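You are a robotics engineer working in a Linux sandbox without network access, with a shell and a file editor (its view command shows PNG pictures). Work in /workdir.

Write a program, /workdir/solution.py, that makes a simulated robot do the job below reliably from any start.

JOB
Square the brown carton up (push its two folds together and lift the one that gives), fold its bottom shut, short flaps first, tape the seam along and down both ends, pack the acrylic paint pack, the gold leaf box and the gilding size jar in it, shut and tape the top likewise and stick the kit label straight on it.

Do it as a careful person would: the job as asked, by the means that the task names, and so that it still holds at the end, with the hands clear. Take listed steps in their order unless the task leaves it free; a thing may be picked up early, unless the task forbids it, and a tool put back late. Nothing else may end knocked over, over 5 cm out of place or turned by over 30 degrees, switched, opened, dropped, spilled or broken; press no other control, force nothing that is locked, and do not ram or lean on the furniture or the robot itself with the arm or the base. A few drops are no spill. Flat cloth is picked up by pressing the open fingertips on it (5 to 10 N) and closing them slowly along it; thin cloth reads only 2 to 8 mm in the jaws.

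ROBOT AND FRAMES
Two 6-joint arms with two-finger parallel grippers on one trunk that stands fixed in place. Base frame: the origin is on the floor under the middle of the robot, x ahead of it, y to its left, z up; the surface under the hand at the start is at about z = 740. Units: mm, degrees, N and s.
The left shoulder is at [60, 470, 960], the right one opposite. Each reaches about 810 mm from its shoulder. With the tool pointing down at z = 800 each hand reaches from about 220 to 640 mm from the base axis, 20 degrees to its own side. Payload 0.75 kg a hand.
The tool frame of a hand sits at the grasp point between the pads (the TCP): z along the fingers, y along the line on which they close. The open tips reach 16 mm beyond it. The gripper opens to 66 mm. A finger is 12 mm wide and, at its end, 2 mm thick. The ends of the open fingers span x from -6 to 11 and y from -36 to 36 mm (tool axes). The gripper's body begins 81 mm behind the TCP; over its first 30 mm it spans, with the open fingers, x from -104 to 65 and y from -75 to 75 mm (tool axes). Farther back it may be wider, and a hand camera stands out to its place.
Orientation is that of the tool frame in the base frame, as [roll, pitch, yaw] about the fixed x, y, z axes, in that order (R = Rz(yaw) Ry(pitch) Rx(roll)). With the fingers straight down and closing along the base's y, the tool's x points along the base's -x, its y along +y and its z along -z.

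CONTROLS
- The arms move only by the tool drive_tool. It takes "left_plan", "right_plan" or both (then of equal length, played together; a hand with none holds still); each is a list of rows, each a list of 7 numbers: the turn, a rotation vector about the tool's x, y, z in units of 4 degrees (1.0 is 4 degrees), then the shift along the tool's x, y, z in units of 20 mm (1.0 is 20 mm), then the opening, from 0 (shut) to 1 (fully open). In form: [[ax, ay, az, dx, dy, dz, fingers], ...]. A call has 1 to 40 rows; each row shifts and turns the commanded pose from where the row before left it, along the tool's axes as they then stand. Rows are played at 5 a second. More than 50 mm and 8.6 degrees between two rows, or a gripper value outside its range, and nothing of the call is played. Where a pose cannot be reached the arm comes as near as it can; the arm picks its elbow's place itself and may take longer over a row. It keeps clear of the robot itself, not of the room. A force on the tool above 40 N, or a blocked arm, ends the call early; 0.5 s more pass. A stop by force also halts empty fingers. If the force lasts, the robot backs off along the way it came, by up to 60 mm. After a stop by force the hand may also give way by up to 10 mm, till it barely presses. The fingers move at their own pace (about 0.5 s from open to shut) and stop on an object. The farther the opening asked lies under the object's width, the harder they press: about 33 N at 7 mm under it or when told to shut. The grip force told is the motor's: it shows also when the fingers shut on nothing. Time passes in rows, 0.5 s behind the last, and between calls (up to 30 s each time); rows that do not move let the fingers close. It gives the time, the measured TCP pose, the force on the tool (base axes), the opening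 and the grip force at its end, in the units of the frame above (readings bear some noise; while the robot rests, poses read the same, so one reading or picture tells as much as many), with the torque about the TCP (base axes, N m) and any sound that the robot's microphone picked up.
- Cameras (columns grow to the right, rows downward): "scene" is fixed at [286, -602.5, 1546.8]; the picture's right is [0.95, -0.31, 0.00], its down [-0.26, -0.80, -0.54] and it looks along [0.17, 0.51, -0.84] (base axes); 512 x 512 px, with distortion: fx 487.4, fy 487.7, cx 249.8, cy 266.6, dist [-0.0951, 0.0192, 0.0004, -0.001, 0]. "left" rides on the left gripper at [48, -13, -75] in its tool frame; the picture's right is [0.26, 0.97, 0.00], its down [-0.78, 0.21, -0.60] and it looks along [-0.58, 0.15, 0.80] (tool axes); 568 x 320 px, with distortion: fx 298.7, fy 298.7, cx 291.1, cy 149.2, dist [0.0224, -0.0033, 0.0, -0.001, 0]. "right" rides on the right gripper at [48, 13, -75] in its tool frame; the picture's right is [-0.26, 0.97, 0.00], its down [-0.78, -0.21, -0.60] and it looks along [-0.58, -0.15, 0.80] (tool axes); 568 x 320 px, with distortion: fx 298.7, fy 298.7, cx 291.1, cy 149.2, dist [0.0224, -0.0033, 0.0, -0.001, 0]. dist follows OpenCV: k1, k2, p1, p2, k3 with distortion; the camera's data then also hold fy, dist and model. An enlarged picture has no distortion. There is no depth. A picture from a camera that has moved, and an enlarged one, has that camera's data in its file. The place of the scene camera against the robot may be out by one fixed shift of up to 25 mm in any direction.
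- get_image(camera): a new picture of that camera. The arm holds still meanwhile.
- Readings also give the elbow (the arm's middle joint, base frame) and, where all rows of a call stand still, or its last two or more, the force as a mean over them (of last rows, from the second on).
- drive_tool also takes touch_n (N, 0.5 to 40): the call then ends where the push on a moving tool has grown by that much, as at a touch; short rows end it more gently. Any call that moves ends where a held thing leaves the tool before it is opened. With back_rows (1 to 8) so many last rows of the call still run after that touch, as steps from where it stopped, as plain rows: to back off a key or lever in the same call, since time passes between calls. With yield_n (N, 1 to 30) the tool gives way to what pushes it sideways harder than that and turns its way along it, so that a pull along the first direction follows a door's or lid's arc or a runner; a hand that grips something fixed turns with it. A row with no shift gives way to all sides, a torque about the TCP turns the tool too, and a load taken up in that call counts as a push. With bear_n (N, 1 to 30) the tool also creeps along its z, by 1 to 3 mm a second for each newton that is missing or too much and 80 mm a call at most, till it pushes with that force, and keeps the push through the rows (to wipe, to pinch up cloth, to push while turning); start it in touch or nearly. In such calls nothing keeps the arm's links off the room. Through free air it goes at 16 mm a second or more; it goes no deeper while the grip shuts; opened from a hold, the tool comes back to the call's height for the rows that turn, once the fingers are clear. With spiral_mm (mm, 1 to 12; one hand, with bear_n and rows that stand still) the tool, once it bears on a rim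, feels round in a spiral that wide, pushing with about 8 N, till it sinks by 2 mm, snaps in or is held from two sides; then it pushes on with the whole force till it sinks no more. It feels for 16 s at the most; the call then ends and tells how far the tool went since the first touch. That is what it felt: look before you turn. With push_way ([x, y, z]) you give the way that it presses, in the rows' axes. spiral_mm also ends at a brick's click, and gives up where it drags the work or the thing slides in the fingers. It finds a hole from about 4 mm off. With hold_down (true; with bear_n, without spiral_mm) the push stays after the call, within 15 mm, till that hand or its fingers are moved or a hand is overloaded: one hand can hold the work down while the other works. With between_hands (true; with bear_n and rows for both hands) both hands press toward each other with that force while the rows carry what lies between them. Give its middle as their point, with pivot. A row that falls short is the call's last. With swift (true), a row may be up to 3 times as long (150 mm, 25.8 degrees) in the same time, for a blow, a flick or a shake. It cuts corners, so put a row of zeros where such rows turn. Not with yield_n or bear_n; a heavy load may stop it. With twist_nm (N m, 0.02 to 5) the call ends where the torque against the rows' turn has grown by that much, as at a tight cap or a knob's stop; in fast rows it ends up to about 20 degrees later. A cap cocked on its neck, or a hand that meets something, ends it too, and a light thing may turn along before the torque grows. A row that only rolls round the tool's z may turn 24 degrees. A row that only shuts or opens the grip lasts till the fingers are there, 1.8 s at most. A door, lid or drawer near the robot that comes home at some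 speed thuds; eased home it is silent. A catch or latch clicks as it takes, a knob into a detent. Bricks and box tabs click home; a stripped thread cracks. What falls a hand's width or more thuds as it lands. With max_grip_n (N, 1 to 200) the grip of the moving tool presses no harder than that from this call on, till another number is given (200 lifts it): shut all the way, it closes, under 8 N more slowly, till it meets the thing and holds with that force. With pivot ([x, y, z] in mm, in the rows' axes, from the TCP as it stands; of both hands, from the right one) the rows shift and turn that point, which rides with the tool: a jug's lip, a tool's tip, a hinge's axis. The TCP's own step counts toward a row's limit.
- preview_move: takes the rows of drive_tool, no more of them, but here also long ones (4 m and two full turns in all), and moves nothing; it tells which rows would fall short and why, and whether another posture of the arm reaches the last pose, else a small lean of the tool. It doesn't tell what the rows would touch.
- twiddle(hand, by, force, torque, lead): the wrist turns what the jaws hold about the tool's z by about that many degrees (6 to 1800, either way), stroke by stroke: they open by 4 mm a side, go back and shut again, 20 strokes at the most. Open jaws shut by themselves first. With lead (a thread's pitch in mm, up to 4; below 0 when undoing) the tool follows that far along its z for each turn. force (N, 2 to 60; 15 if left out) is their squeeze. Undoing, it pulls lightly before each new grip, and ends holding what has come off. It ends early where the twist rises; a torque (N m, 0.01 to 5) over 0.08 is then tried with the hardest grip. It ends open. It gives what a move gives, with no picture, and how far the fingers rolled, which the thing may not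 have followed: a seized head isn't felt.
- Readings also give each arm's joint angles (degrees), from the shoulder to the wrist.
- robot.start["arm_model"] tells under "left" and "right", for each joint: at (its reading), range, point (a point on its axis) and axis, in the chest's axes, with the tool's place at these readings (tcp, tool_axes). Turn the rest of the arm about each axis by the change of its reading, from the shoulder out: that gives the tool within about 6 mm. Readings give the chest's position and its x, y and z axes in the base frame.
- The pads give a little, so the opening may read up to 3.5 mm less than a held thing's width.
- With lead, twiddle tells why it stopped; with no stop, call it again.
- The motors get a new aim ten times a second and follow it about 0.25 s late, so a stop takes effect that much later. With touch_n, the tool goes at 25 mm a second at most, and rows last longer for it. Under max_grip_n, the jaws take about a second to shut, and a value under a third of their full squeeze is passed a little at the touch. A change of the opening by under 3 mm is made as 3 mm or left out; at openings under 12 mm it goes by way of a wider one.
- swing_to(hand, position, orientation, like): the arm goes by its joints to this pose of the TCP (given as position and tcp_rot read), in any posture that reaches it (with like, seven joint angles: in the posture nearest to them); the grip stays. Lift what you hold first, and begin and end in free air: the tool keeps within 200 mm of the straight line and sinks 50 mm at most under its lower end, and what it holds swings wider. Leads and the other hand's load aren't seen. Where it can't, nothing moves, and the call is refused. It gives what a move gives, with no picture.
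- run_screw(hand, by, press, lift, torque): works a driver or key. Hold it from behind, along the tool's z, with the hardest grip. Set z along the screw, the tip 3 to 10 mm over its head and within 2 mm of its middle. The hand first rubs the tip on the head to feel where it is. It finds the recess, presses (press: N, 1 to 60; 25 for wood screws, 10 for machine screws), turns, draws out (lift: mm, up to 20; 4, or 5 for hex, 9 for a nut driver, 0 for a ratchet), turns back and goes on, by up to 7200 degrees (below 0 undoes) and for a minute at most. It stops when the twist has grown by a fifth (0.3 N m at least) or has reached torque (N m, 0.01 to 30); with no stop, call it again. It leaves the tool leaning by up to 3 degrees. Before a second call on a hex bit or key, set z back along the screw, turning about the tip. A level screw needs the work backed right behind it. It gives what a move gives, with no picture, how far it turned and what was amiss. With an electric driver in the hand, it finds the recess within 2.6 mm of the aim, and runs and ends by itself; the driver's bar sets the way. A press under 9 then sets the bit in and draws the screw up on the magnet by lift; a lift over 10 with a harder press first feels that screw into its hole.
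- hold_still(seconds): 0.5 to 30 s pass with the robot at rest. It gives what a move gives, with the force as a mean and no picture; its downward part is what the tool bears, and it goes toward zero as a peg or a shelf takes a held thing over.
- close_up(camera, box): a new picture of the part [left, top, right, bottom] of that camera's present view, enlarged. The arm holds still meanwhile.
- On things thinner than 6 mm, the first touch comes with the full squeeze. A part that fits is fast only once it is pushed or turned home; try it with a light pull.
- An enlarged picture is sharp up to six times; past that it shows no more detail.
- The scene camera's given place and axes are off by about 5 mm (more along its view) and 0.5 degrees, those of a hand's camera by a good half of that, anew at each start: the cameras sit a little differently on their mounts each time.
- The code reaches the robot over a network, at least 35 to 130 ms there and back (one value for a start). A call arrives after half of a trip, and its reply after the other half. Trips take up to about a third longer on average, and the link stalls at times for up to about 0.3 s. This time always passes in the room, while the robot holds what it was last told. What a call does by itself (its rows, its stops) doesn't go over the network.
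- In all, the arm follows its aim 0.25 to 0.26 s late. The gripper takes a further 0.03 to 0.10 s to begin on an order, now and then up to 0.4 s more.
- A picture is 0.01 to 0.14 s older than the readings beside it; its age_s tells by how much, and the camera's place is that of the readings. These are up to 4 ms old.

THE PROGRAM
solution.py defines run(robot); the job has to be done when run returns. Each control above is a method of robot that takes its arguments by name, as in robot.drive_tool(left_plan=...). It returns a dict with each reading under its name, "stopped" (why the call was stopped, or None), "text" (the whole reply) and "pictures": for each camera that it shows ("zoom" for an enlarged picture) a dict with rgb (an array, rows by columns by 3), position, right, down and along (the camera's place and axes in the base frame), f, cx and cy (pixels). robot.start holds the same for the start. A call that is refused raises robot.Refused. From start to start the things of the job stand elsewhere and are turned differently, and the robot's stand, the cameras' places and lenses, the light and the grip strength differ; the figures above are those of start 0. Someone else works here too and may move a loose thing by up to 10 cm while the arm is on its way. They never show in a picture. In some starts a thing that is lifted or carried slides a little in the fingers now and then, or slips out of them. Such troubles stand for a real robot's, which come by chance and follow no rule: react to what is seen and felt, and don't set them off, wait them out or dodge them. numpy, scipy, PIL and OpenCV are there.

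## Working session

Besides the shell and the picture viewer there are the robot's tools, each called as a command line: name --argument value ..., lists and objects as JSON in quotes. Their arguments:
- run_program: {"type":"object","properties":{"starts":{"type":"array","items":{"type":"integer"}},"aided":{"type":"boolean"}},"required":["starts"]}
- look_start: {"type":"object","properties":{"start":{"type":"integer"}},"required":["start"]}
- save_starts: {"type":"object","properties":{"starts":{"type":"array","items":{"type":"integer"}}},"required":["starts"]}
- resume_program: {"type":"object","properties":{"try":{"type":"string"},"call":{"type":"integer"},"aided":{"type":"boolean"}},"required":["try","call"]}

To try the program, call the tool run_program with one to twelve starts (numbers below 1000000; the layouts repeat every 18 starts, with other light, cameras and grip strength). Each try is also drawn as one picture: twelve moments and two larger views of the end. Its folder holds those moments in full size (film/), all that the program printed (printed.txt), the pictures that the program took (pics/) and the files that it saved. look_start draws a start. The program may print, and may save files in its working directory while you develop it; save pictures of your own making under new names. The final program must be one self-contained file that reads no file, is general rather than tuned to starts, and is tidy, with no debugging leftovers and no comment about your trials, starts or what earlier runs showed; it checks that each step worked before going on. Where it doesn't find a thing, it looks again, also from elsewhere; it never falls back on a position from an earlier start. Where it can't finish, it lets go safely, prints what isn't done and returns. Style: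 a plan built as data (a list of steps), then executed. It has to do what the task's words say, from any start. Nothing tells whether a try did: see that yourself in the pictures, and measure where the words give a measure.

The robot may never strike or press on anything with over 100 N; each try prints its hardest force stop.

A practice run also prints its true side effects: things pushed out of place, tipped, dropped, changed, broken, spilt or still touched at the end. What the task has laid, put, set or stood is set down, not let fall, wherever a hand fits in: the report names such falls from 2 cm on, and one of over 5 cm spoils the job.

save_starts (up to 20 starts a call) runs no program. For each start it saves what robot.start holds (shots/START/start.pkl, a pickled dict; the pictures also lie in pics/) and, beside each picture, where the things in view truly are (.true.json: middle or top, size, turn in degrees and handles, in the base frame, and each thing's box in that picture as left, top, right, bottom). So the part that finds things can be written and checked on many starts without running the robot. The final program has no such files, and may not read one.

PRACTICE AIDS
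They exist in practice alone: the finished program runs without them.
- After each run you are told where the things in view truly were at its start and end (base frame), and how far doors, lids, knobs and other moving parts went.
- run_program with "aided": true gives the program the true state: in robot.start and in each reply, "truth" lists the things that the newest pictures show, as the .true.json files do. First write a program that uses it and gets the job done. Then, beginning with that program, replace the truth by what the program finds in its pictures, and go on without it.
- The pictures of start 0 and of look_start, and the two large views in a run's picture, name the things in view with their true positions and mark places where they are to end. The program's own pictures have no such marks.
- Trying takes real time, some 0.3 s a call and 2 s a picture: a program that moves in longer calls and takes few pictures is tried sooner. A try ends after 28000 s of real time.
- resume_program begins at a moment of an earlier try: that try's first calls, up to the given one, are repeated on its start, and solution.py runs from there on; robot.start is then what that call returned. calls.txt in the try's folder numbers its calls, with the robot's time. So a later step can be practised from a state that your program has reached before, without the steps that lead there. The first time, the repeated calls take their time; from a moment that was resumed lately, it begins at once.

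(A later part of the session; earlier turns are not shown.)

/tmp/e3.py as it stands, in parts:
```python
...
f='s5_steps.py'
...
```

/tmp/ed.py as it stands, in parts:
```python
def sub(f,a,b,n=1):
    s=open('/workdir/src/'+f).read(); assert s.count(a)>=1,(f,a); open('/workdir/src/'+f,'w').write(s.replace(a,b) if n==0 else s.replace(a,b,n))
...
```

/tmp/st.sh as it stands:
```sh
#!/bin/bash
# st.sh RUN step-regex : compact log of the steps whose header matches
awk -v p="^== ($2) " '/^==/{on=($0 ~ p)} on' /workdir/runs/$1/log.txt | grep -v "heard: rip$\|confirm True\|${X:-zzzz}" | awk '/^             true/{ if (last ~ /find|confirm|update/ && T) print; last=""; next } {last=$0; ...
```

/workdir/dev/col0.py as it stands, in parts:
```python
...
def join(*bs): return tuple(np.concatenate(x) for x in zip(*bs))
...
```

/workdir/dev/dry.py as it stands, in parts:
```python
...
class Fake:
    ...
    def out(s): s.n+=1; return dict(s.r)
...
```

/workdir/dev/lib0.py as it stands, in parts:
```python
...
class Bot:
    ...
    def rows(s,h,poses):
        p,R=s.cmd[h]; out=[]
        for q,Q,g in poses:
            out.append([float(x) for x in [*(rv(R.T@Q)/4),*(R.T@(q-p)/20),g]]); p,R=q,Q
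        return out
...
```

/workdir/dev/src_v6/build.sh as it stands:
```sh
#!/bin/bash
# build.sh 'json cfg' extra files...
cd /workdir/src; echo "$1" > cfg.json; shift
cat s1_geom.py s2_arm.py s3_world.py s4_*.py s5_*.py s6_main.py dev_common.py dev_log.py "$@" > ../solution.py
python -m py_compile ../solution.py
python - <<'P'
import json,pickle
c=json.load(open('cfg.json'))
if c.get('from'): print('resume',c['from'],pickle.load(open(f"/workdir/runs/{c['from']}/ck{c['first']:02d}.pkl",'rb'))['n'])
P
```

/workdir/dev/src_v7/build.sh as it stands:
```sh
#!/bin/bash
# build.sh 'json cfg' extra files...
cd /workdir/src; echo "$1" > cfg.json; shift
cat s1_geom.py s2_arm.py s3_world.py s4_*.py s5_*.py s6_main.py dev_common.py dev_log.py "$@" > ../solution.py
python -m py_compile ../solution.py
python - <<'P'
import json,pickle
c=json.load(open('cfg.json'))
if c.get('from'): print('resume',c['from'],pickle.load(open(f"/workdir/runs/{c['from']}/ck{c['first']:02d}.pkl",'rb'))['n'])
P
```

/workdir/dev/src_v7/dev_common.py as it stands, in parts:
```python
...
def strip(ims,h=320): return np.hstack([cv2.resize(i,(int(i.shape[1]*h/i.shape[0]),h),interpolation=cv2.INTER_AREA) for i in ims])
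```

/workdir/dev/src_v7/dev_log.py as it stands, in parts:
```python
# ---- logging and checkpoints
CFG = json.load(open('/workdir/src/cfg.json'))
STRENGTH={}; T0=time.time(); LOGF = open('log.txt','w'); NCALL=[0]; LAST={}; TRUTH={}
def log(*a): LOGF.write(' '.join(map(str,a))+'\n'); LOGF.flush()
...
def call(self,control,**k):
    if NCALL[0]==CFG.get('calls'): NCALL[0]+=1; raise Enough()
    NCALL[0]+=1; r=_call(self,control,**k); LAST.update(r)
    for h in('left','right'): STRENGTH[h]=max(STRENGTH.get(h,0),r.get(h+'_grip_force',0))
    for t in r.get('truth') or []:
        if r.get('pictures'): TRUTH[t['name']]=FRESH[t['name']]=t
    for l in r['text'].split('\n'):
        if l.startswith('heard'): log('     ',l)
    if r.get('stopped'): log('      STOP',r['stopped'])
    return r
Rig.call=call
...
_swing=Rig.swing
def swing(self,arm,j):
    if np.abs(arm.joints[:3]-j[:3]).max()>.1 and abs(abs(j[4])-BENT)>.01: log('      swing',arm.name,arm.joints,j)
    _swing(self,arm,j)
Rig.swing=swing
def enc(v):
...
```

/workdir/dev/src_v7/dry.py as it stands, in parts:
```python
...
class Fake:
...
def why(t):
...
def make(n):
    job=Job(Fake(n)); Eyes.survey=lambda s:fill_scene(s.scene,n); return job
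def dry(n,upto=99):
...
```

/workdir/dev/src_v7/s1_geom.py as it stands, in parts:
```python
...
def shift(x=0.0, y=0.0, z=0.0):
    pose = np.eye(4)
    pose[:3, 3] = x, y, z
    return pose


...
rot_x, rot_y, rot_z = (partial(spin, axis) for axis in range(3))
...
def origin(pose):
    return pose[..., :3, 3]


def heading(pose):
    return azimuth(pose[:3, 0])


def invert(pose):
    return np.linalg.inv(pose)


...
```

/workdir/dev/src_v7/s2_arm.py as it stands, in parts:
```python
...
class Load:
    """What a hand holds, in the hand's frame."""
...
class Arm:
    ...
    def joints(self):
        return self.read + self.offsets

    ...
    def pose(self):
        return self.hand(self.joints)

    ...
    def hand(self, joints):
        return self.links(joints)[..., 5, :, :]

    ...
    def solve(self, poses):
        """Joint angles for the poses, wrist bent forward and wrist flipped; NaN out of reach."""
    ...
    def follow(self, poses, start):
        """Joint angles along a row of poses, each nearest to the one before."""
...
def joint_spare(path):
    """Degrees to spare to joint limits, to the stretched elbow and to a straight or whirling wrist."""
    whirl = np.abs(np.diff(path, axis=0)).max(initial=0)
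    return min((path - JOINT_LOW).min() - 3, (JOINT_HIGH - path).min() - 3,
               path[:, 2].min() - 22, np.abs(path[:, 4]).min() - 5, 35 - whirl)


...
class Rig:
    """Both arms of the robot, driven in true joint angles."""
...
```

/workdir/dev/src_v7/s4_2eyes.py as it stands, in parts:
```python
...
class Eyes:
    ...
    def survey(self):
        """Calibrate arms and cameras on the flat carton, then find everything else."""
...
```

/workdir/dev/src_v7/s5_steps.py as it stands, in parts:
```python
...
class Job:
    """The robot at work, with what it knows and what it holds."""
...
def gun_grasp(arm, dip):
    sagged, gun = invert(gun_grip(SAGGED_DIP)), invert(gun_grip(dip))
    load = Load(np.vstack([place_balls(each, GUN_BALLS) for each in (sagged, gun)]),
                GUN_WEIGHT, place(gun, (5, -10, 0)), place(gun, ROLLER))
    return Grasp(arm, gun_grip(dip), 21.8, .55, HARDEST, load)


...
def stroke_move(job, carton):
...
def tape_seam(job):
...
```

```bash
cd /workdir/src; cat off.py; cat dry.py; grep -n "^ *7[6-9][0-9] \|^ *80[0-9] " ../runs/102_start110/calls.txt | cut -c1-200 | head -5; sed -n 815,850p ../runs/102_start110/calls.txt | cut -c1-170
```

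```text
"""offline vision helpers"""
import sys,glob,copy
for f in ['s1_geom.py','s2_arm.py','s3_world.py']+sorted(glob.glob('/workdir/src/s4_*.py'))+['dev_common.py']: exec(compile(open(f if f[0]=='/' else '/workdir/src/'+f).read(),f,'exec'))
class Fake:
    class Refused(Exception): pass
    def __init__(s,start): s.start=start
def load(run,calibrated=False):
    D=pickle.load(open(glob.glob(f'/workdir/runs/{run}*/rec.pkl')[0],'rb')); rig=Rig(Fake(D['start'])); E=Eyes(rig,Scene())
    cams={'scene':E.fixed,**{a.name:c for a,c in E.hands.items()}}; P=[]
    def setcal(v):
        rows=v[12:].reshape(5,6).copy(); E.fixed.error=rows[0]
        for i,(a,c) in enumerate(E.hands.items()): a.offsets,c.error=rows[1+i],rows[3+i]
    for r in D['rec']:
        if r['tag'] not in('start','first','cal'): setcal(D['values'])
        c=cams[r['cam']]
        if c.arm: c.arm.read=r['read']
        p=Picture(c,r['shot'],r['body']); p.tag=r['tag']; p.shot=r['shot']; P.append(p)
    if not calibrated: setcal(D['values']*0)
    E.setcal=setcal
    return E,P,D
def sheet(ims,cols,name='a'):
    w=max(i.shape[1] for i in ims); rows=[]
    for i in range(0,len(ims),cols):
        r=ims[i:i+cols]; c=np.zeros((max(x.shape[0] for x in r),w*cols,3),np.uint8)
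        for j,x in enumerate(r): c[:x.shape[0],j*w:j*w+x.shape[1]]=x
        rows.append(c)
    cv2.imwrite(f'/workdir/v/{name}.jpg',np.vstack(rows),[1,90])
def free_camera(p,boxes):
    """the picture's own camera correction against the boxes"""
    keep=p.camera.error.copy()
    def sk(v): p.camera.error=keep+v; return boxes
    r=fit([p],sk,vec(30,30,30,5,5,5),(25,14,8,5,3,3),ROBOT_BOXES); sk(r.values); pose=p.pose; p.camera.error=keep
    return pose,r
def dec(v):
    if isinstance(v,tuple) and v and isinstance(v[0],str) and v[0]=='@': return globals()[v[1]](**{k:dec(x) for k,x in v[2].items() if v[1]=='Box' or k in globals()[v[1]].__dataclass_fields__})
    if isinstance(v,list): return [dec(x) for x in v]
    return v
def replay(run,ck=1):
    """eyes with the checkpoint's state, and a loader for recorded pictures"""
    d=f'/workdir/runs/{run}'; rig=Rig(Fake(pickle.load(open(d+'/start.pkl','rb')))); E=Eyes(rig,Scene()); S=pickle.load(open(f'{d}/ck{ck:02d}.pkl','rb'))
    for a in rig.arms: a.offsets=S['arms'][a.name]['offsets']
    for k,v in S['scene'].items(): setattr(E.scene,k,dec(v))
    cams={'scene':E.fixed,**{a.name:c for a,c in E.hands.items()}}
    for c,v in zip(cams.values(),S['cams']): c.error,c.mount,c.table_tone=v
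    def pics(lo,hi):
        out=[]
        for f in sorted(glob.glob(d+'/p[0-9]*.pkl')):
            n=int(f[-8:-4])
            if lo<=n<=hi:
                r=pickle.load(open(f,'rb')); c=cams[r['cam']]
                if c.arm: c.arm.read=r['read']
                p=Picture(c,r['shot'],r['body']); p.shot=r['shot']; p.n=n; out.append(p)
        return out
    return E,pics,S
"""planning dry run: python dry.py layouts [-v]"""
import sys
for f in('s1_geom','s2_arm','s3_world','s4_1pic','s4_2eyes','s5_steps','s6_main','dev_common'): exec(compile(open(f'/workdir/src/{f}.py').read(),f,'exec'))
V='-v' in sys.argv; THR=12 if V else 5.5
class Fake:
    class Refused(Exception): pass
    def __init__(s,n): s.start=pickle.load(open(f'/workdir/shots/{n}/start.pkl','rb'))
ROWS=[0]; NEAR_ARMS=[99,'']; STEP=['']
def drive(self,rows,**o):
    n=len(next(iter(rows.values()))); ROWS[0]+=n+3
    B=[a.balls(rows[a][:,:6],rows[a][:,6]) if a in rows else a.body()[None] for a in self.arms]
    g=ball_gaps(*B).min()
    if g<NEAR_ARMS[0]: NEAR_ARMS[:]=g,STEP[0]+'/'+LEG[0]
    if g<8: LOG.append(f'ARMS {STEP[0][:12]}/{LEG[0]} {g:.0f}')
    for a,r in rows.items():
        if np.abs(r[0,:6]-a.row[:6]).max()>36: print('   !! jump',STEP[0],a.name,a.row[:6],r[0,:6])
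        a.row=r[-1].copy(); a.read=a.row[:6].copy(); a.width=max(a.row[6]*JAWS,0)
        if a.row[6]==0: a.width=3
tape_shows=item_shows=lambda *a:True; label_skew=lambda j:0
LEG=['']; _pl=Rig.play
def _play(s,*l,**o): LEG[0]=l[0].name+l[0].arm.name[0]; _pl(s,*l,**o); LEG[0]+='+'
Rig.play=_play
_req=require
def require(c,m):
    if 'slipped off' not in m and 'have missed the' not in m: _req(c,m)
Eyes.in_hand=lambda s,t,a,g:Sighting(t.at(a.pose@invert(g)),Fit(0,99,99,0))
def _sw(s,arm,j): arm.row=np.r_[j,arm.row[6],0,0,0]; arm.read=j.copy(); LOG.append('X'+arm.name[0]) if V else 0
Rig.swing=_sw
Grasp.holds=True; Rig.drive=drive; Rig.wait=lambda s,t:None
for k in('find','confirm','update'): setattr(Eyes,k,lambda s,*a,**k:True)
_T=Track.__init__
def _init(s,arm,legs,room,*a,**k): s.room=room; _T(s,arm,legs,room,*a,**k)
Track.__init__=_init
def why(t):
    if t.rows is None: return t.arm.name[0]+':reach'
    Q=t.rows[:,:6]; js=joint_spare(Q)
    leg=lambda i:next(n for n,sp in t.spans.items() if i<sp[-1].stop)
    if js<=t.spare+.01:
        m=np.minimum(Q-JOINT_LOW-3,JOINT_HIGH-Q-3); m[:,2]=Q[:,2]-22; m[:,4]=np.minimum(m[:,4],np.abs(Q[:,4])-5); m[1:]=np.minimum(m[1:],35-np.abs(np.diff(Q,axis=0))); i,j=np.unravel_index(m.argmin(),m.shape)
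        return f'{t.arm.name[0]}:q{j+1}={Q[i,j]:.0f}@{leg(i)}'
    B=t.balls(); i=t.room.gaps(B).argmin(); b=B[i,FIRST_FOREARM_BALL:]; D=np.array([x.distance(b[:,:3])-b[:,3] for x in t.room.boxes]); k,j=np.unravel_index(D.argmin(),D.shape)
    if D.min()-3>t.spare+.01: return f'{t.arm.name[0]}:table@{leg(i)}'
    return f'{t.arm.name[0]}:box{origin(t.room.boxes[k].pose).round().astype(int)}ball{j}@{leg(i)}'
_f=feasible; LOG=[]
def feasible(o,what,least=0):
    if o is not None and (V or o.spare<THR):
        m=f'{STEP[0][:11]}/{what[:6]}: {o.spare:.0f}'+''.join(' '+why(t) for t in getattr(o,'tracks',[o]) if t.spare<THR)+(f' lim {o.limit:.0f}' if getattr(o,'limit',99)<THR else '')
        if m not in LOG and not (m.startswith('pack') and o.spare>2.5 and not V): LOG.append(m)
    return _f(o,what,least)
_sa=set_aside
def set_aside(job,items,moves): LOG.append('ASIDE@'+STEP[0][:9]); _sa(job,items,moves)
def make(n):
    job=Job(Fake(n)); Eyes.survey=lambda s:fill_scene(s.scene,n); return job
def dry(n,upto=99):
    job=make(n); t0=time.time(); ROWS[0]=0; NEAR_ARMS[:]=99,''; LOG.clear(); places=[]
    for st in PLAN[:upto]:
        STEP[0]=st.name; t=time.time()
        try: st.do(job); require(st.check(job),'check')
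        except Trouble as e: print(n,'FAIL',st.name,e,LOG); return job
        c=job.scene.carton
        if 'ready' in st.name: places.append((*origin(c.base if c.shear<45 else c.pose)[:2].round().astype(int).tolist(),round(heading(c.pose))))
        if V: print(f'{st.name:30s} {time.time()-t:.1f}s',show(c),LOG); LOG.clear()
    print(n,f'ok {time.time()-t0:.0f}s sim {ROWS[0]/5:.0f}s arms {NEAR_ARMS[0]:.0f} ({NEAR_ARMS[1]})',places,LOG); return job
if __name__=='__main__' and len(sys.argv)>1:
    for n in (range(18) if sys.argv[1]=='all' else map(int,sys.argv[1].split(','))): dry(n)
760:760 1557.2 s drive_tool
761:761 1558.7 s drive_tool
762:762 1559.5 s drive_tool
763:763 1560.2 s drive_tool
764:764 1561.0 s drive_tool
815 1664.2 s drive_tool
816 1664.3 s close_up
817 1664.5 s get_image
818 1664.7 s get_image
819 1669.3 s get_image
820 1671.3 s drive_tool
821 1673.3 s drive_tool
822 1673.4 s close_up
823 1673.6 s get_image
824 1673.8 s get_image
825 1678.2 s get_image
826 1680.2 s drive_tool
827 1682.2 s drive_tool
828 1682.3 s close_up
829 1682.5 s get_image
830 1682.7 s get_image
831 1688.4 s get_image
832 1690.4 s drive_tool
833 1692.5 s drive_tool
834 1692.6 s close_up
835 1692.8 s get_image
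836 1692.9 s get_image
837 1698.1 s get_image
```

```bash
cd /workdir/src; export OMP_NUM_THREADS=1 OPENBLAS_NUM_THREADS=1; cat > /tmp/ld.py <<'E'
import sys; sys.argv=sys.argv[:1]
exec(open('/workdir/src/dry.py').read())
np.set_printoptions(precision=1,suppress=True,linewidth=170)
def dec(v):
    if isinstance(v,tuple) and v and isinstance(v[0],str) and v[0]=='@': return globals()[v[1]](**{k:dec(x) for k,x in v[2].items() if v[1]=='Box' or k in globals()[v[1]].__dataclass_fields__})
    if isinstance(v,list): return [dec(x) for x in v]
    return v
def load(run,ck):
    d=f'/workdir/runs/{run}'; f=Fake(0); f.start=pickle.load(open(d+'/start.pkl','rb')); job=Job(f); S=pickle.load(open(f'{d}/ck{ck:02d}.pkl','rb'))
    for a in job.rig.arms:
        for k,v in S['arms'][a.name].items(): setattr(a,k,Load(**v) if k=='load' else v)
        a.read=a.read+a.offsets; a.offsets=a.offsets*0
    for k,v in S['scene'].items(): setattr(job.scene,k,dec(v))
    return job
E
cat > /tmp/a.py <<'E'
exec(open('/tmp/ld.py').read())
for run in ('102_start110','102_start109'):
    job=load(run,19); m,dip=stroke_move(job,job.scene.carton); t=m.tracks[0]; print(run,dip,t.spare,why(t))
    for name in ('start','finish'):
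        for sp in t.spans[name][:14]: print(name,sp.stop-sp.start-1,t.rows[sp.stop-1,:6].round().astype(int))
E
python /tmp/a.py
```

```text
102_start110 45.0 6.633831863158406 r:q2=60@finish
start 4 [ 18  -6 123  35  23 -39]
start 6 [ 20  -7 124  32  22 -35]
start 10 [ 26 -10 120  10  25 -13]
start 2 [ 26 -11 118   9  28 -12]
start 2 [ 26 -12 117   8  30 -11]
start 2 [ 27 -12 116   7  32 -10]
start 2 [ 29 -12 116   4  31  -6]
start 2 [ 31 -12 118   2  29  -3]
start 6 [ 37 -11 118  -6  29   9]
start 9 [ 51  -8 115 -30  35  37]
finish 5 [ 58  -6 112 -35  39  45]
finish 45 [ 86  29  74 -58  81  50]
finish 8 [ 89  37  64 -61  87  46]
finish 9 [ 91  46  54 -63  92  41]
finish 5 [ 91  51  50 -65  94  39]
finish 7 [ 92  60  42 -70  98  33]
finish 3 [ 92  60  42 -70  98  34]
finish 3 [ 91  57  47 -69  96  37]
finish 3 [ 91  53  51 -67  94  40]
finish 3 [ 90  50  55 -65  91  42]
finish 3 [ 90  47  59 -64  89  45]
finish 3 [ 89  43  62 -63  87  47]
finish 3 [ 88  40  66 -62  85  49]
finish 3 [ 88  37  69 -60  82  51]
102_start109 45.0 8.051451278158254 r:q2=59@finish
start 4 [ 17  -3 120  37  24 -42]
start 6 [ 19  -4 120  34  23 -38]
start 10 [ 24  -7 117  13  26 -18]
start 2 [ 24  -8 115  12  29 -16]
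start 2 [ 24  -9 114  11  30 -15]
start 2 [ 25  -9 113  10  32 -14]
start 2 [ 27  -9 113   7  32 -10]
start 2 [ 28  -9 115   5  29  -7]
start 6 [ 34  -9 115  -1  28   3]
start 9 [ 49  -7 113 -27  34  32]
finish 5 [ 55  -4 110 -33  37  40]
finish 45 [ 84  29  74 -59  79  49]
finish 8 [ 87  37  65 -61  85  45]
finish 9 [ 89  45  56 -64  90  41]
finish 5 [ 90  50  53 -66  92  40]
finish 7 [ 90  58  44 -71  96  34]
finish 3 [ 90  59  45 -71  95  35]
finish 3 [ 90  55  49 -69  94  37]
finish 3 [ 89  52  53 -67  92  40]
finish 3 [ 89  49  57 -66  89  42]
finish 3 [ 88  46  60 -65  87  44]
finish 3 [ 87  43  64 -63  85  46]
finish 3 [ 87  40  67 -62  83  48]
finish 3 [ 86  37  70 -61  80  50]
```

```bash
cd /workdir/src; python - <<'E'
exec(open('/tmp/ed.py').read())
sub('dev_log.py',"""        if l.startswith('heard'): log('     ',l)
""","""        if l.startswith('heard'): log('     ',l)
        elif control in('drive_tool','swing_to') and l.strip() and not re.match(r'(time|left_|right_|chest|truth)',l) and not r.get('stopped'): log('      TEXT',NCALL[0],l[:260])
""")
sub('dev_log.py',"CFG = json.load","import re\nCFG = json.load")
E
./build.sh '{"rec":1,"from":"102_start110","first":19,"upto":20,"setbacks":0,"q":1,"mute":[]}'
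```

```text
resume 102_start110 734
```

resume_program --try "102_start110" --call 734 --aided true

```text
start 110: the program ran to its end; ended at 1660 s after 79 calls; force stops 1, the hardest at 43 N; side effects: none; picture: runs/103_start110/film.png
truly, at the start (base frame, mm): acrylic paint pack middle [340.0, 203.0, 754.0], turned -18.0 degrees; brown carton inside top [320.0, -102.0, 818.0], turned -73.0 degrees; gold leaf box middle [315.0, 95.0, 756.0], turned 180.0 degrees; gilding size jar middle [337.0, 315.0, 760.0], turned -67.0 degrees; kit label middle [470.0, 132.0, 815.0], turned -104.0 degrees; label feeder middle [495.0, 126.0, 777.0], turned -104.0 degrees; brown carton left bottom flap middle [273.0, -85.0, 748.0], turned to 0.0 degrees (shut 90.0, open 0.0); brown carton left wall middle [355.0, -61.0, 748.0], turned to 2.0 degrees (shut 90.0, open 0.0); brown carton front bottom flap middle [278.0, -115.0, 742.0], turned to 0.0 degrees (shut 90.0, open 0.0); brown carton left top flap middle [436.0, -37.0, 748.0], turned to 0.0 degrees (shut 90.0, open 0.0); brown carton front top flap middle [448.0, -64.0, 742.0], turned to 0.0 degrees (shut 90.0, open 0.0); brown carton back bottom flap middle [321.0, -259.0, 751.0], turned to 0.0 degrees (shut 90.0, open 0.0); brown carton back wall middle [406.0, -233.0, 751.0], turned to 178.0 degrees (shut 90.0, open 0.0); brown carton right bottom flap middle [333.0, -286.0, 744.0], turned to -0.0 degrees (shut 90.0, open 0.0); brown carton right wall middle [415.0, -262.0, 744.0], turned to 2.0 degrees (shut 90.0, open 0.0); brown carton back top flap middle [491.0, -208.0, 751.0], turned to 0.0 degrees (shut 90.0, open 0.0)
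truly, at the end (base frame, mm): brown carton middle [424.0, -105.0, 792.0], turned -58.0 degrees; kit label middle [470.0, 132.0, 815.0], turned -104.0 degrees; red tape gun middle [470.0, -432.0, 769.0], turned 28.0 degrees; brown carton left top flap middle [325.0, -89.0, 839.0], turned to 89.9 degrees (shut 90.0, open 0.0); brown carton left wall middle [304.0, -58.0, 792.0], turned to 87.5 degrees (shut 90.0, open 0.0); brown carton right wall middle [417.0, -239.0, 792.0], turned to 87.5 degrees (shut 90.0, open 0.0); brown carton front top flap middle [392.0, -125.0, 843.0], turned to 90.3 degrees (shut 90.0, open 0.0); brown carton back top flap middle [329.0, -171.0, 843.0], turned to 90.2 degrees (shut 90.0, open 0.0); brown carton right top flap middle [396.0, -207.0, 839.0], turned to 89.9 degrees (shut 90.0, open 0.0); brown carton back wall middle [297.0, -191.0, 792.0], turned to 92.5 degrees (shut 90.0, open 0.0); brown carton back bottom flap middle [329.0, -171.0, 742.0], turned to 90.0 degrees (shut 90.0, open 0.0); label feeder middle [495.0, 126.0, 777.0], turned -104.0 degrees
truly, parts that move: brown carton left bottom flap turns from 90 (shut) to 0 (open) degrees: 0 at the start, 0 to 119.4 on the way, 89.7 at the end; brown carton left wall turns from 90 (shut) to 0 (open) degrees: 2 at the start, 2 to 132.9 on the way, 87.5 at the end; brown carton front bottom flap turns from 90 (shut) to 0 (open) degrees: 0 at the start, -0.8 to 90.3 on the way, 90 at the end; brown carton left top flap turns from 90 (shut) to 0 (open) degrees: 0 at the start, -57.5 to 111.9 on the way, 89.9 at the end; brown carton front top flap turns from 90 (shut) to 0 (open) degrees: 0 at the start, -63.1 to 90.3 on the way, 90.3 at the end; brown carton back bottom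 flap turns from 90 (shut) to 0 (open) degrees: 0 at the start, 0 to 90.3 on the way, 90 at the end; brown carton back wall turns from 90 (shut) to 0 (open) degrees: 178 at the start, 47.1 to 178 on the way, 92.5 at the end; brown carton right bottom flap turns from 90 (shut) to 0 (open) degrees: -0 at the start, -0 to 124.8 on the way, 89.7 at the end
Setback at 'tape the top': it has not worked
```

```bash
cd /workdir; W=230 /tmp/st.sh 103_start110 '19' | tail -48
```

```text
 TEXT 790 stops so far: 1, the hardest at 43 N
 TEXT 791 right joints allow a turn about the tool's z of: [140.0, -210.0]
 TEXT 791 stops so far: 1, the hardest at 43 N
 TEXT 792 right joints allow a turn about the tool's z of: [110.0, -230.0]
 TEXT 792 stops so far: 1, the hardest at 43 N
 792 finish r [291 8 990] e[5.1 0.8 10.7] r3.4 F[0 15 -5] w22.0 q[83 25 83 -59 70 61] dq[0 0 0 -3 1 2]
 TEXT 793 right joints allow a turn about the tool's z of: [120.0, -230.0]
 heard: snap
 TEXT 793 stops so far: 1, the hardest at 43 N
 793 leave r [265 36 1038] e[3.2 1.8 8.7] r3.3 F[-1 1 -9] w22.0 q[86 26 71 -54 76 55] dq[1 0 -1 -3 1 2]
 TEXT 794 right joints allow a turn about the tool's z of: [140.0, -200.0]
 TEXT 794 stops so far: 1, the hardest at 43 N
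 TEXT 795 right joints allow a turn about the tool's z of: [120.0, -220.0]
 TEXT 795 stops so far: 1, the hardest at 43 N
 TEXT 796 right joints allow a turn about the tool's z of: [150.0, -190.0]
 TEXT 796 stops so far: 1, the hardest at 43 N
 796 near r [461 -459 777] e[5.7 4.1 3.6] r1.0 F[-4 2 2] w21.7 q[-13 24 137 120 34 23] dq[1 0 -1 0 0 1]
 TEXT 797 right joints allow a turn about the tool's z of: [150.0, -190.0]
 TEXT 797 stops so far: 1, the hardest at 43 N
 TEXT 798 right joints allow a turn about the tool's z of: [150.0, -190.0]
 TEXT 798 stops so far: 1, the hardest at 43 N
 TEXT 799 right joints allow a turn about the tool's z of: [150.0, -190.0]
 TEXT 799 stops so far: 1, the hardest at 43 N
 TEXT 800 right joints allow a turn about the tool's z of: [150.0, -190.0]
 TEXT 800 stops so far: 1, the hardest at 43 N
 TEXT 801 right joints allow a turn about the tool's z of: [150.0, -190.0]
 TEXT 801 stops so far: 1, the hardest at 43 N
 801 down r [455 -462 762] e[0.3 0.8 1.6] r0.3 F[-5 0 4] w21.7 q[-14 26 138 123 35 19] dq[0 0 0 0 0 0]
 TEXT 802 right joints allow a turn about the tool's z of: [150.0, -190.0]
 TEXT 802 stops so far: 1, the hardest at 43 N
 802 open r [457 -462 762] e[2.1 0.6 2.7] r0.4 F[-4 1 5] w31.7 q[-14 26 138 123 35 19] dq[0 0 0 0 0 0]
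 TEXT 803 right joints allow a turn about the tool's z of: [120.0, -220.0]
 TEXT 803 stops so far: 1, the hardest at 43 N
 803 leave r [455 -464 852] e[0.4 -0.8 3] r1.0 F[0 1 -5] w31.7 q[-14 7 138 95 28 51] dq[0 -1 0 1 0 -1]
 TEXT 804 left joints allow a turn about the tool's z of: [80.0, -270.0]
 TEXT 804 stops so far: 1, the hardest at 43 N
 804 leave l [381 -67 881] e[-0.3 0.5 -1.4] r0.6 F[-1 0 -4] w0.0 q[44 50 58 57 65 -94] dq[0 0 -1 -1 0 1]
 804 find None [123/123 d0.6 n1 p2] up [364 -147.9 792.2] az 121.5 tilt 0 sh 93 fl [90 90 90 90] [90 90 90 90]
 TEXT 807 left joints allow a turn about the tool's z of: [150.0, -190.0]
 TEXT 807 stops so far: 1, the hardest at 43 N
 TEXT 809 left joints allow a turn about the tool's z of: [190.0, -150.0]
 TEXT 809 stops so far: 1, the hardest at 43 N
 TEXT 811 left joints allow a turn about the tool's z of: [190.0, -150.0]
 TEXT 811 stops so far: 1, the hardest at 43 N
 806 tape_shows False (6 calls)
!! Setback at 'tape the top': it has not worked
 true up [360.5 -148.1 792.1] az 121.9 tilt 0 sh 92 fl [90 90 90 90] [0 0 0 0]
enough
```

```bash
cd /workdir; sed -i "s/(time|left_|right_|chest|truth)/(time|left|right|chest|truth|stops so)/" src/dev_log.py; X='joints allow\|stops so far' W=230 /tmp/st.sh 103_start110 '19' | head -32
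```

```text
== 19 tape the top (call 734, t 0)
 735 confirm False [96/161 d1.0 n1 p3] tape gun [469.3 -433] 28 err [-1.8 0.8] -0.1
 738 find None [195/268 d0.6 n6 p2] tape gun [472.8 -432.6] 28 err [1.7 1.2] 0.6
 749 near r [460 -460 801] e[5.5 2.8 1.8] r1.5 F[-1 -1 3] w37.8 q[-14 19 138 114 32 31] dq[0 1 -1 1 1 0]
 757 in r [457 -463 762] e[2.2 0.1 3.1] r0.5 F[-5 1 6] w37.8 q[-14 27 138 123 35 19] dq[0 0 0 0 0 0]
 758 shut r [457 -463 761] e[2.6 0 2.4] r0.5 F[-5 1 3] w21.7 q[-14 27 137 123 35 19] dq[0 0 0 0 0 0]
 759 lift r [456 -465 859] e[1 -2.2 -0.5] r0.6 F[0 0 -10] w21.7 q[-14 6 138 91 28 56] dq[0 0 0 1 0 -2]
 761 near r [310 -337 993] e[4.4 -1.3 1.1] r1.2 F[0 -2 1] w21.7 q[18 -42 148 26 33 -28] dq[-1 0 0 2 -1 -3]
 766 seat r [350 -309 990] e[1.5 -0.2 -1.7] r0.3 F[-5 -4 -4] w21.7 q[22 -30 141 23 27 -24] dq[0 1 0 0 0 0]
 767 round r [473 -303 978] e[0.1 0.7 1.8] r0.7 F[-8 -2 -5] w21.7 q[14 -5 122 41 26 -47] dq[0 0 0 2 0 -2]
 769 update None [50/52 d1.1 n1 p2] up [364.1 -149.2 792.2] az 122.0 tilt 0 sh 93 fl [90 90 90 90] [90 90 90 90]
 771 in_hand [45/90 p3] [-3.5 -0.1 2.1 -0.2 1.6 -0.6] nominal [-143 0 -36] seen [-144 1 -35] true slant -85 roller [-142 1 -33]
 heard: rip, rip, rip, rip
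 776 start r [390 -164 1029] e[5 -5.5 0.4] r2.1 F[-3 -8 -3] w21.7 q[52 -8 115 -34 35 40] dq[0 0 0 -4 0 3]
 777 away l [333 -106 900] e[-1 -1.8 -1.4] r0.3 F[-1 -1 -5] w63.1 q[63 34 79 9 25 -13] dq[0 0 0 0 -1 0]
 779 near l [381 -69 875] e[-0.4 -1.1 2.4] r0.3 F[2 -3 4] w0.0 q[44 51 59 57 65 -96] dq[0 0 -1 0 0 0]
 784 press l [382 -67 850] e[0.9 0.6 -1.6] r0.4 F[-2 1 15] w0.0 q[44 52 60 59 63 -99] dq[0 0 0 0 0 0]
 784 update None [107/126 d0.7 n2 p2] up [364.1 -147.6 792.2] az 121.3 tilt 0 sh 93 fl [90 90 90 90] [90 90 90 90]
 786 in_hand [67/111 p3] [-2.7 0.5 -2.8 -0.2 -0.9 -0] nominal [-11 -6 11] seen [-10 -8 15] true slant -96 roller [-13 -7 13]
 heard: rip, rip, rip
 792 finish r [291 8 990] e[5.1 0.8 10.7] r3.4 F[0 15 -5] w22.0 q[83 25 83 -59 70 61] dq[0 0 0 -3 1 2]
 heard: snap
 793 leave r [265 36 1038] e[3.2 1.8 8.7] r3.3 F[-1 1 -9] w22.0 q[86 26 71 -54 76 55] dq[1 0 -1 -3 1 2]
 796 near r [461 -459 777] e[5.7 4.1 3.6] r1.0 F[-4 2 2] w21.7 q[-13 24 137 120 34 23] dq[1 0 -1 0 0 1]
 801 down r [455 -462 762] e[0.3 0.8 1.6] r0.3 F[-5 0 4] w21.7 q[-14 26 138 123 35 19] dq[0 0 0 0 0 0]
 802 open r [457 -462 762] e[2.1 0.6 2.7] r0.4 F[-4 1 5] w31.7 q[-14 26 138 123 35 19] dq[0 0 0 0 0 0]
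 803 leave r [455 -464 852] e[0.4 -0.8 3] r1.0 F[0 1 -5] w31.7 q[-14 7 138 95 28 51] dq[0 -1 0 1 0 -1]
 804 leave l [381 -67 881] e[-0.3 0.5 -1.4] r0.6 F[-1 0 -4] w0.0 q[44 50 58 57 65 -94] dq[0 0 -1 -1 0 1]
 804 find None [123/123 d0.6 n1 p2] up [364 -147.9 792.2] az 121.5 tilt 0 sh 93 fl [90 90 90 90] [90 90 90 90]
 806 tape_shows False (6 calls)
!! Setback at 'tape the top': it has not worked
 true up [360.5 -148.1 792.1] az 121.9 tilt 0 sh 92 fl [90 90 90 90] [0 0 0 0]
```

```bash
cd /workdir; W=230 /tmp/st.sh 102_start104 '7|8' | head -40
```

```text
== 7 tape the bottom (call 282, t 618)
 298 lift r [494 -631 854] e[-1.2 0.1 -4.8] r0.7 F[1 0 -10] w21.8
 307 seat r [363 -290 1063] e[1.8 -1.1 -3.7] r0.6 F[-6 -5 -7] w21.8
 308 round r [486 -277 1047] e[0.8 -1.5 -3.5] r0.9 F[-8 -4 -7] w21.8
 312 update None [70/98 d1.9 n6 p2] up [365.7 -125.8 866.5] az 126.7 tilt 0 sh 87 fl [90 90 90 90] [1 -0 0 -2]
 314 in_hand [126/178 p3] [-0.5 -0.1 -0.1 -0.9 1.2 -0] nominal [-145 4 -36] seen [-143 8 -35] true slant -85 roller [-145 5 -35]
 heard: rip, rip, rip, rip
 319 start r [394 -137 1106] e[2.2 -2.8 2.7] r0.3 F[-2 -7 0] w21.8
 320 away l [331 -84 975] e[-2.2 -0.5 -1.3] r0.6 F[0 0 -6] w61.2
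 327 press l [377 -43 926] e[0.3 0.2 0.3] r0.7 F[-3 2 14] w0.0
 327 update None [111/117 d1.2 n1 p2] up [364.8 -125.4 866.5] az 123.4 tilt 0 sh 87 fl [90 90 90 90] [1 -0 0 -1]
 329 in_hand [74/112 p3] [2.1 -0.2 -0.4 0.8 0.3 -0] nominal [-5 -8 14] seen [-8 -5 13] true slant -95 roller [-6 -13 13]
 heard: rip, rip, rip
 heard: rip, rip
 heard: snap
 335 finish r [280 30 1059] e[-0.8 -0.4 0] r1.6 F[-1 17 0] w22.0
 swing right [25.2 0.7 98.4 -58 0.7 -110.1] [-29.2 16.5 126.3 -78.4 -20 -123.1]
!! Setback at 'tape the bottom': swing_to was refused: it found no way there; nothing moved
 gun true slant 112 roller [-296 -265 395]
 true up [365.5 -128.5 866.3] az 124.0 tilt 0 sh 88 fl [90 90 90 90] [2 0 0 0]
 342 away r [559 -251 1204] e[64 379.4 315.4] r40.0 F[2 1 -10] w21.8
 swing right [24.3 1 98.6 -2.1 0.8 -166.8] [-29.2 16.5 126.3 -78.4 -20 -123.1]
 345 away r [559 -251 1202] e[64.2 380.1 313.1] r39.9 F[2 2 -9] w21.8
 swing right [24.4 0.9 98.6 -2.2 0.8 -166.6] [-29.2 16.5 126.3 -78.4 -20 -123.1]
 348 away r [560 -252 1204] e[65 378.9 315.2] r40.1 F[1 2 -9] w21.8
 swing right [24.3 0.8 98.8 -2 0.6 -166.8] [-29.2 16.5 126.3 -78.4 -20 -123.1]
 351 away l [393 4 971] e[-0.6 2.1 -0.8] r0.3 F[11 -9 -2] w11.9
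 351 find None [116/120 d1.0 n1 p2] up [365.7 -127.9 866.5] az 123.7 tilt 0 sh 88 fl [90 90 90 90] [1 -0 1 -0]
== 8 have the tape gun back in its place (call 422, t 894)
!! Setback at 'have the tape gun back in its place': it has not worked
 gun true slant 191 roller [-276 -115 -225]
 true up [372.5 -141.7 866.3] az 124.1 tilt 0 sh 88 fl [90 90 90 90] [0 -1 0 2]
 424 away r [500 -349 1057] e[-0.3 -1.1 2.8] r0.3 F[-12 -3 -5] w65.5
 433 away r [452 -628 824] e[-0.9 1.9 -1.2] r0.3 F[5 -2 -7] w12.2
 434 away l [267 14 1044] e[-1.1 1.7 -1.2] r0.2 F[-1 0 -6] w66.1
 434 find raised [31/101 d5.2 n6 p3] tape gun [526.5 -613.4] -1 err [87.6 -339.9] -27.5
== 8 have the tape gun back in its place (call 483, t 1023)
 485 confirm False [0/172 d15.0 n1 p2] tape gun [526.5 -613.4] -1 err [87.6 -339.9] -27.5
 487 find raised [87/240 d1.0 n2 p3] tape gun [526.5 -613.4] -1 err [87.6 -339.9] -27.5
!! Setback at 'have the tape gun back in its place': cannot find the tape gun
```

```bash
cd /workdir; grep -h "swing\b\|swing_to" runs/09[6-9]*/log.txt runs/10*/log.txt | cut -c1-200 | sed 's/  */ /g' | head -40
```

```text
 swing right [ 25.2 0.7 98.4 -58. 0.7 -110.1] [ -29.2 16.5 126.3 -78.4 -20. -123.1]
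!! Setback at 'tape the bottom': swing_to was refused: it found no way there; nothing moved
 swing right [ 24.3 1. 98.6 -2.1 0.8 -166.8] [ -29.2 16.5 126.3 -78.4 -20. -123.1]
 swing right [ 24.4 0.9 98.6 -2.2 0.8 -166.6] [ -29.2 16.5 126.3 -78.4 -20. -123.1]
 swing right [ 24.3 0.8 98.8 -2. 0.6 -166.8] [ -29.2 16.5 126.3 -78.4 -20. -123.1]
```

```bash
cd /workdir/src; export OMP_NUM_THREADS=1 OPENBLAS_NUM_THREADS=1; cat > /tmp/a.py <<'E'
exec(open('/tmp/ld.py').read())
job=load('102_start104',7)
def _sw(s,arm,j): print('swing',arm.name,arm.row[:6],j,origin(arm.hand(j)),arm.hand(j)[:3,2]); arm.row=np.r_[j,arm.row[6],0,0,0]; arm.read=j.copy()
Rig.swing=_sw
_fr=find_route
def find_route(a,g,f):
    r=_fr(a,g,f); print('route',a.name,*[x.round().astype(int) for x in r]); return r
tape_seam(job)
E
python /tmp/a.py; grep -c . ../runs/102_start104/calls.txt; grep -n "swing" ../runs/102_start104/calls.txt | tr '\n' ' '; for r in ../runs/102*; do grep -c swing $r/calls.txt; done | tr '\n' ' '
```

```text
route right [ 15   9  79  52 105  49] [ -29   15  126  -84  -20 -118]
swing right [-18.2  13.3 114.4 -50.2  11.  -76.5] [ -26.1   14.4  122.7  -74.1  -11.  -106. ] [ 516.2 -649.5  867.8] [ 0.7 -0.1 -0.7]
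route right [ -29   13  126  -89  -20 -112] [ 19 -41 123  18  56 -19]
swing right [ -23.8    7.2  125.4  -76.8  -11.  -101.5] [ -9.8  -8.5 124.5 -45.8  11.  -74.4] [ 510.2 -577.4 1015.4] [ 0.8 -0.3 -0.5]
route left [63 25 78  6 35 -9] [ 43  36  57  52  72 -80] [ 43  39  65  55  66 -89]
route right [ 86  26  56 -48  83  40] [ 91  25  50 -49  91  38] [ 28 -50  87 -60  88 -75] [ -29   17  126  -78  -20 -123]
swing right [ -12.9   -2.6  115.2  -73.1   11.  -109.5] [ -24.5   11.   123.1  -76.9  -11.  -119.2] [ 522.6 -636.7  894.1] [ 0.7 -0.1 -0.7]
729
1:1 0.9 s swing_to 2:2 1.7 s swing_to 140:140 357.9 s swing_to 167:167 400.8 s swing_to 193:193 454.9 s swing_to 215:215 488.9 s swing_to 238:238 554.1 s swing_to 267:267 595.2 s swing_to 285:285 637.5 s swing_to 349:349 763.9 s swing_to 352:352 771.7 s swing_to 353:353 772.9 s swing_to 363:363 796.3 s swing_to 368:368 811.2 s swing_to 391:391 843.7 s swing_to 420:420 908.3 s swing_to 432:432 922.2 s swing_to 6 27 17 22 22 20 22 24 20 26 28 32 
```

```bash
cd /workdir/src; python - <<'E'
exec(open('/tmp/ed.py').read())
sub('dev_log.py',"""    _swing(self,arm,j)
""","""    try: _swing(self,arm,j)
    except Refusal as e: log('      REFUSED',NCALL[0],arm.name,arm.joints.round(),j.round(),origin(arm.pose).round(),origin(arm.hand(j)).round(),ROUTE[0]); raise
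ROUTE=['']; _fr=find_route
def find_route(a,g,f): r=_fr(a,g,f); ROUTE[0]=' '.join(str(x.round().astype(int)) for x in r); return r
""")
E
./build.sh '{"rec":1,"from":"102_start104","first":7,"upto":8,"setbacks":0,"q":1}'
```

```text
resume 102_start104 282
```

resume_program --try "102_start104" --call 282 --aided true

```text
start 104: the program ran to its end; ended at 766 s after 79 calls; force stops 0; side effects: none; picture: runs/104_start104/film.png
truly, at the start (base frame, mm): brown carton middle [390.0, -251.0, 742.0], turned -95.0 degrees; acrylic paint pack middle [460.0, -21.0, 754.0], turned 67.0 degrees; brown carton inside top [345.0, -247.0, 818.0], turned -95.0 degrees; gold leaf box middle [324.0, 27.0, 756.0], turned 105.0 degrees; gilding size jar middle [377.0, 176.0, 760.0], turned -17.0 degrees; kit label middle [579.0, -43.0, 815.0], turned -94.0 degrees; brown carton back top flap middle [467.0, -407.0, 751.0], turned to 0.0 degrees (shut 90.0, open 0.0); brown carton back wall middle [378.0, -400.0, 751.0], turned to 178.0 degrees (shut 90.0, open 0.0); brown carton right top flap middle [460.0, -437.0, 744.0], turned to -0.0 degrees (shut 90.0, open 0.0); brown carton front top flap middle [478.0, -258.0, 742.0], turned to 0.0 degrees (shut 90.0, open 0.0); brown carton right wall middle [376.0, -430.0, 744.0], turned to 2.0 degrees (shut 90.0, open 0.0); brown carton left top flap middle [477.0, -227.0, 748.0], turned to 0.0 degrees (shut 90.0, open 0.0); brown carton left wall middle [392.0, -221.0, 748.0], turned to 2.0 degrees (shut 90.0, open 0.0); brown carton back bottom flap middle [289.0, -393.0, 751.0], turned to 0.0 degrees (shut 90.0, open 0.0); brown carton right bottom flap middle [291.0, -423.0, 744.0], turned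 to -0.0 degrees (shut 90.0, open 0.0); brown carton front bottom flap middle [301.0, -244.0, 742.0], turned to 0.0 degrees (shut 90.0, open 0.0)
truly, at the end (base frame, mm): brown carton middle [302.0, -168.0, 866.0], turned -55.0 degrees; acrylic paint pack middle [495.0, 308.0, 754.0], turned 179.0 degrees; brown carton inside top [365.0, -125.0, 911.0], turned -55.0 degrees; gold leaf box middle [343.0, 310.0, 756.0], turned 179.0 degrees; gilding size jar middle [377.0, 176.0, 760.0], turned -17.0 degrees; kit label middle [579.0, -43.0, 815.0], turned -94.0 degrees; brown carton right wall middle [428.0, -215.0, 866.0], turned to 87.4 degrees (shut 90.0, open 0.0); brown carton right bottom flap middle [408.0, -183.0, 913.0], turned to 90.0 degrees (shut 90.0, open 0.0); brown carton left wall middle [306.0, -39.0, 866.0], turned to 87.4 degrees (shut 90.0, open 0.0); brown carton left bottom flap middle [327.0, -72.0, 913.0], turned to 90.0 degrees (shut 90.0, open 0.0); brown carton back bottom flap middle [401.0, -108.0, 917.0], turned to 90.3 degrees (shut 90.0, open 0.0); brown carton front bottom flap middle [334.0, -147.0, 917.0], turned to 90.2 degrees (shut 90.0, open 0.0); brown carton right top flap middle [428.0, -215.0, 782.0], turned to 0.0 degrees (shut 90.0, open 0.0); brown carton left top flap middle [306.0, -39.0, 782.0], turned to -1.3 degrees (shut 90.0, open 0.0); brown carton back wall middle [432.0, -86.0, 866.0], turned to 92.6 degrees (shut 90.0, open 0.0); brown carton back top flap middle [431.0, -87.0, 778.0], turned to 2.1 degrees (shut 90.0, open 0.0)
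truly, parts that move: brown carton back top flap turns from 90 (shut) to 0 (open) degrees: 0 at the start, -0.7 to 3.7 on the way, 2.1 at the end; brown carton back wall turns from 90 (shut) to 0 (open) degrees: 178 at the start, 46.3 to 178 on the way, 92.6 at the end; brown carton right top flap turns from 90 (shut) to 0 (open) degrees: -0 at the start, -0 to -0 on the way, 0 at the end; brown carton front top flap turns from 90 (shut) to 0 (open) degrees: 0 at the start, -3.3 to 0.8 on the way, 0.2 at the end; brown carton right wall turns from 90 (shut) to 0 (open) degrees: 2 at the start, 2 to 133.7 on the way, 87.4 at the end; brown carton left top flap turns from 90 (shut) to 0 (open) degrees: 0 at the start, -2.7 to 0.3 on the way, -1.3 at the end; brown carton left wall turns from 90 (shut) to 0 (open) degrees: 2 at the start, 2 to 133.7 on the way, 87.4 at the end; brown carton back bottom flap turns from 90 (shut) to 0 (open) degrees: 0 at the start, 0 to 90.3 on the way, 90.3 at the end
```

```bash
cd /workdir; W=330 /tmp/st.sh 104_start104 '7' | tail -22
```

```text
 REFUSED 300 right [-24 8 125 -77 -11 -101] [-10 -9 125 -46 11 -74] [514 -627 907] [510 -577 1015] [-29 13 126 -89 -20 -112] [19 -41 123 18 56 -19]
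 307 seat r [363 -291 1063] e[1.5 -2 -3.5] r0.7 F[-7 -6 -7] w21.8 q[23 -29 126 18 41 -19] dq[0 0 0 0 0 0]
 308 round r [486 -277 1048] e[1.2 -1 -2.5] r0.4 F[-8 -4 -6] w21.8 q[17 -5 108 27 39 -32] dq[0 0 0 0 0 0]
 312 update None [70/98 d1.9 n6 p2] up [367.3 -125.3 866.5] az 127.2 tilt 0 sh 87 fl [90 90 90 90] [1 -0 1 -2]
 314 in_hand [128/188 p3] [-0.8 -0.2 1.1 -0.7 -0.1 -0] nominal [-143 8 -37] seen [-142 6 -37] true slant -85 roller [-144 5 -38]
 heard: rip, rip, rip, rip, rip
 319 start r [393 -139 1107] e[3.3 -3.7 3] r0.6 F[-3 -7 0] w21.8 q[51 -7 98 -20 47 22] dq[0 0 0 0 0 0]
 320 away l [331 -85 975] e[-2.4 -1.7 -1.2] r0.6 F[0 0 -5] w60.9 q[63 25 79 7 34 -10] dq[0 0 0 1 0 -1]
 324 press l [377 -42 926] e[-0.6 0.2 0.3] r0.8 F[-1 1 17] w0.0 q[43 38 72 59 60 -94] dq[0 0 1 1 -1 -1]
 324 update None [112/119 d1.2 n1 p2] up [366.3 -124.8 866.5] az 124.2 tilt 0 sh 88 fl [90 90 90 90] [1 -0 1 -1]
 326 in_hand [79/111 p3] [1.5 0 0.7 1.2 -0.7 0] nominal [-7 -3 15] seen [-10 -5 13] true slant -95 roller [-8 -12 13]
 heard: rip, rip, rip, rip
 heard: rip, rip
 heard: snap
 332 finish r [279 27 1062] e[1.7 -1.8 2.6] r1.0 F[-1 16 1] w22.0 q[84 23 70 -51 76 44] dq[0 0 0 0 0 -1]
 REFUSED 335 right [55 -8 84 -64 11 -86] [-5 9 114 -74 -11 -113] [384 -65 1375] [604 -475 976] [86 28 53 -48 84 39] [92 27 47 -49 92 37] [74 -14 74 -59 18 -79] [-29 17 126 -78 -20 -123]
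 342 down r [496 -632 763] e[1 -1.3 3] r0.6 F[-5 2 4] w21.8 q[-29 30 126 -49 -27 -155] dq[0 0 0 0 0 0]
 345 find None [201/211 d1.2 n1 p3] up [366 -125.8 866.5] az 124.8 tilt 0 sh 88 fl [90 90 90 90] [1 -0 2 -1]
 354 tape_shows True (2 calls)
 356 tape_shows True (2 calls)
 358 find None [208/214 d0.8 n1 p3] up [366.6 -126.3 866.5] az 125.0 tilt 0 sh 87 fl [90 90 90 90] [2 -1 1 -0]
end 361 {'left': 26.1, 'right': 33.6} real 554
```

```bash
cd /workdir/src; export OMP_NUM_THREADS=1 OPENBLAS_NUM_THREADS=1; cat /tmp/dall.sh; cat > /tmp/a.py <<'E'
exec(open('/tmp/ld.py').read())
for n in range(18):
    job=make(n); job.eyes.survey(); gun=job.scene.gun; out=[]
    for dip in (45,50,55,41):
        g=gun_grasp(job.right,dip); handle=shift(*origin(g.pose)); r=[]
        for turn in (0,6,-6,12,-12):
            P=np.array([shift(z=u)@gun.pose@handle@rot_z(turn)@invert(handle)@g.pose for u in range(0,101,10)])
            both=job.right.solve(P); s=[joint_spare(job.right.follow(P,f)) for f in both[:,0]]
            r.append(f'{s[0]:.0f}/{s[1]:.0f}')
        out.append(f'{dip}: '+' '.join(r))
    print(n,origin(gun.pose)[:2].round(),round(heading(gun.pose)),' | '.join(out[:1]+out[3:]))
E
python /tmp/a.py
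```

```text
cd /workdir/src; export OMP_NUM_THREADS=1 OPENBLAS_NUM_THREADS=1
(timeout ${T:-560} python -u dry.py ${1:-0,1,2,3,4,5,6,7,8} > /tmp/d1.txt 2>&1 &  timeout ${T:-560} python -u dry.py ${2:-9,10,11,12,13,14,15,16,17} > /tmp/d2.txt 2>&1; wait); cat /tmp/d1.txt /tmp/d2.txt
0 [ 448. -550.] 22 45: 31/16 32/19 28/12 32/23 23/7 | 41: 32/10 32/14 31/6 33/18 27/3
1 [ 531. -502.] 38 45: 32/32 30/30 31/31 29/29 27/27 | 41: 30/30 29/29 32/28 27/27 30/23
2 [ 467. -430.] 27 45: 22/8 27/12 17/4 31/16 12/-0 | 41: 26/3 31/7 22/-0 32/11 17/-3
3 [ 428. -472.] -12 45: 10/-7 -1/-8 16/-6 -4/-8 21/-3 | 41: 10/-31 -1/-18 19/-40 -4/-14 21/-7
4 [ 488. -516.] 11 45: 17/8 23/12 12/3 27/17 8/-2 | 41: 21/3 26/7 17/-1 31/11 9/-4
5 [ 539. -395.] 23 45: 13/13 18/18 7/7 23/23 2/-1 | 41: 16/8 21/14 12/3 26/19 4/-3
6 [ 487. -486.] 17 45: 19/9 25/14 14/4 29/18 9/-0 | 41: 23/4 28/8 19/0 32/13 14/-3
7 [ 510. -353.] 3 45: 8/2 1/-4 13/8 -3/-6 18/13 | 41: 13/-1 0/-5 17/3 -4/-7 21/8
8 [ 454. -456.] 13 45: 14/-2 19/1 9/-5 24/5 -3/-7 | 41: 19/-5 23/-3 8/-7 28/0 -3/-8
9 [ 497. -572.] -8 45: 6/-1 11/4 -4/-6 16/9 1/-5 | 41: 8/-3 16/0 -4/-7 20/4 0/-6
10 [ 505. -456.] 29 45: 26/20 30/25 21/15 32/28 15/10 | 41: 29/14 32/18 24/9 32/22 19/5
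11 [ 424. -655.] -1 45: 26/12 30/16 21/7 32/20 16/3 | 41: 29/7 32/11 25/3 32/15 20/-1
12 [ 485. -567.] 12 45: 24/16 29/21 19/11 32/25 14/6 | 41: 27/10 32/15 23/6 32/19 18/2
13 [ 421. -519.] 10 45: 21/-2 26/1 16/-5 29/5 11/-6 | 41: 23/-6 25/-3 21/-8 28/0 11/-32
14 [ 530. -605.] 2 45: 16/16 22/22 11/11 26/26 5/5 | 41: 19/13 24/19 14/7 29/24 10/1
15 [ 471. -576.] 13 45: 27/16 31/20 22/11 32/24 17/7 | 41: 30/10 32/15 25/6 32/19 21/2
16 [ 488. -490.] 7 45: 11/1 16/5 7/-3 21/10 -6/-7 | 41: 16/-2 20/1 6/-5 25/5 -6/-8
17 [ 454. -495.] -5 45: -5/-8 6/-6 1/-6 13/-3 11/-4 | 41: -6/-8 6/-7 1/-7 17/-6 12/-6
```

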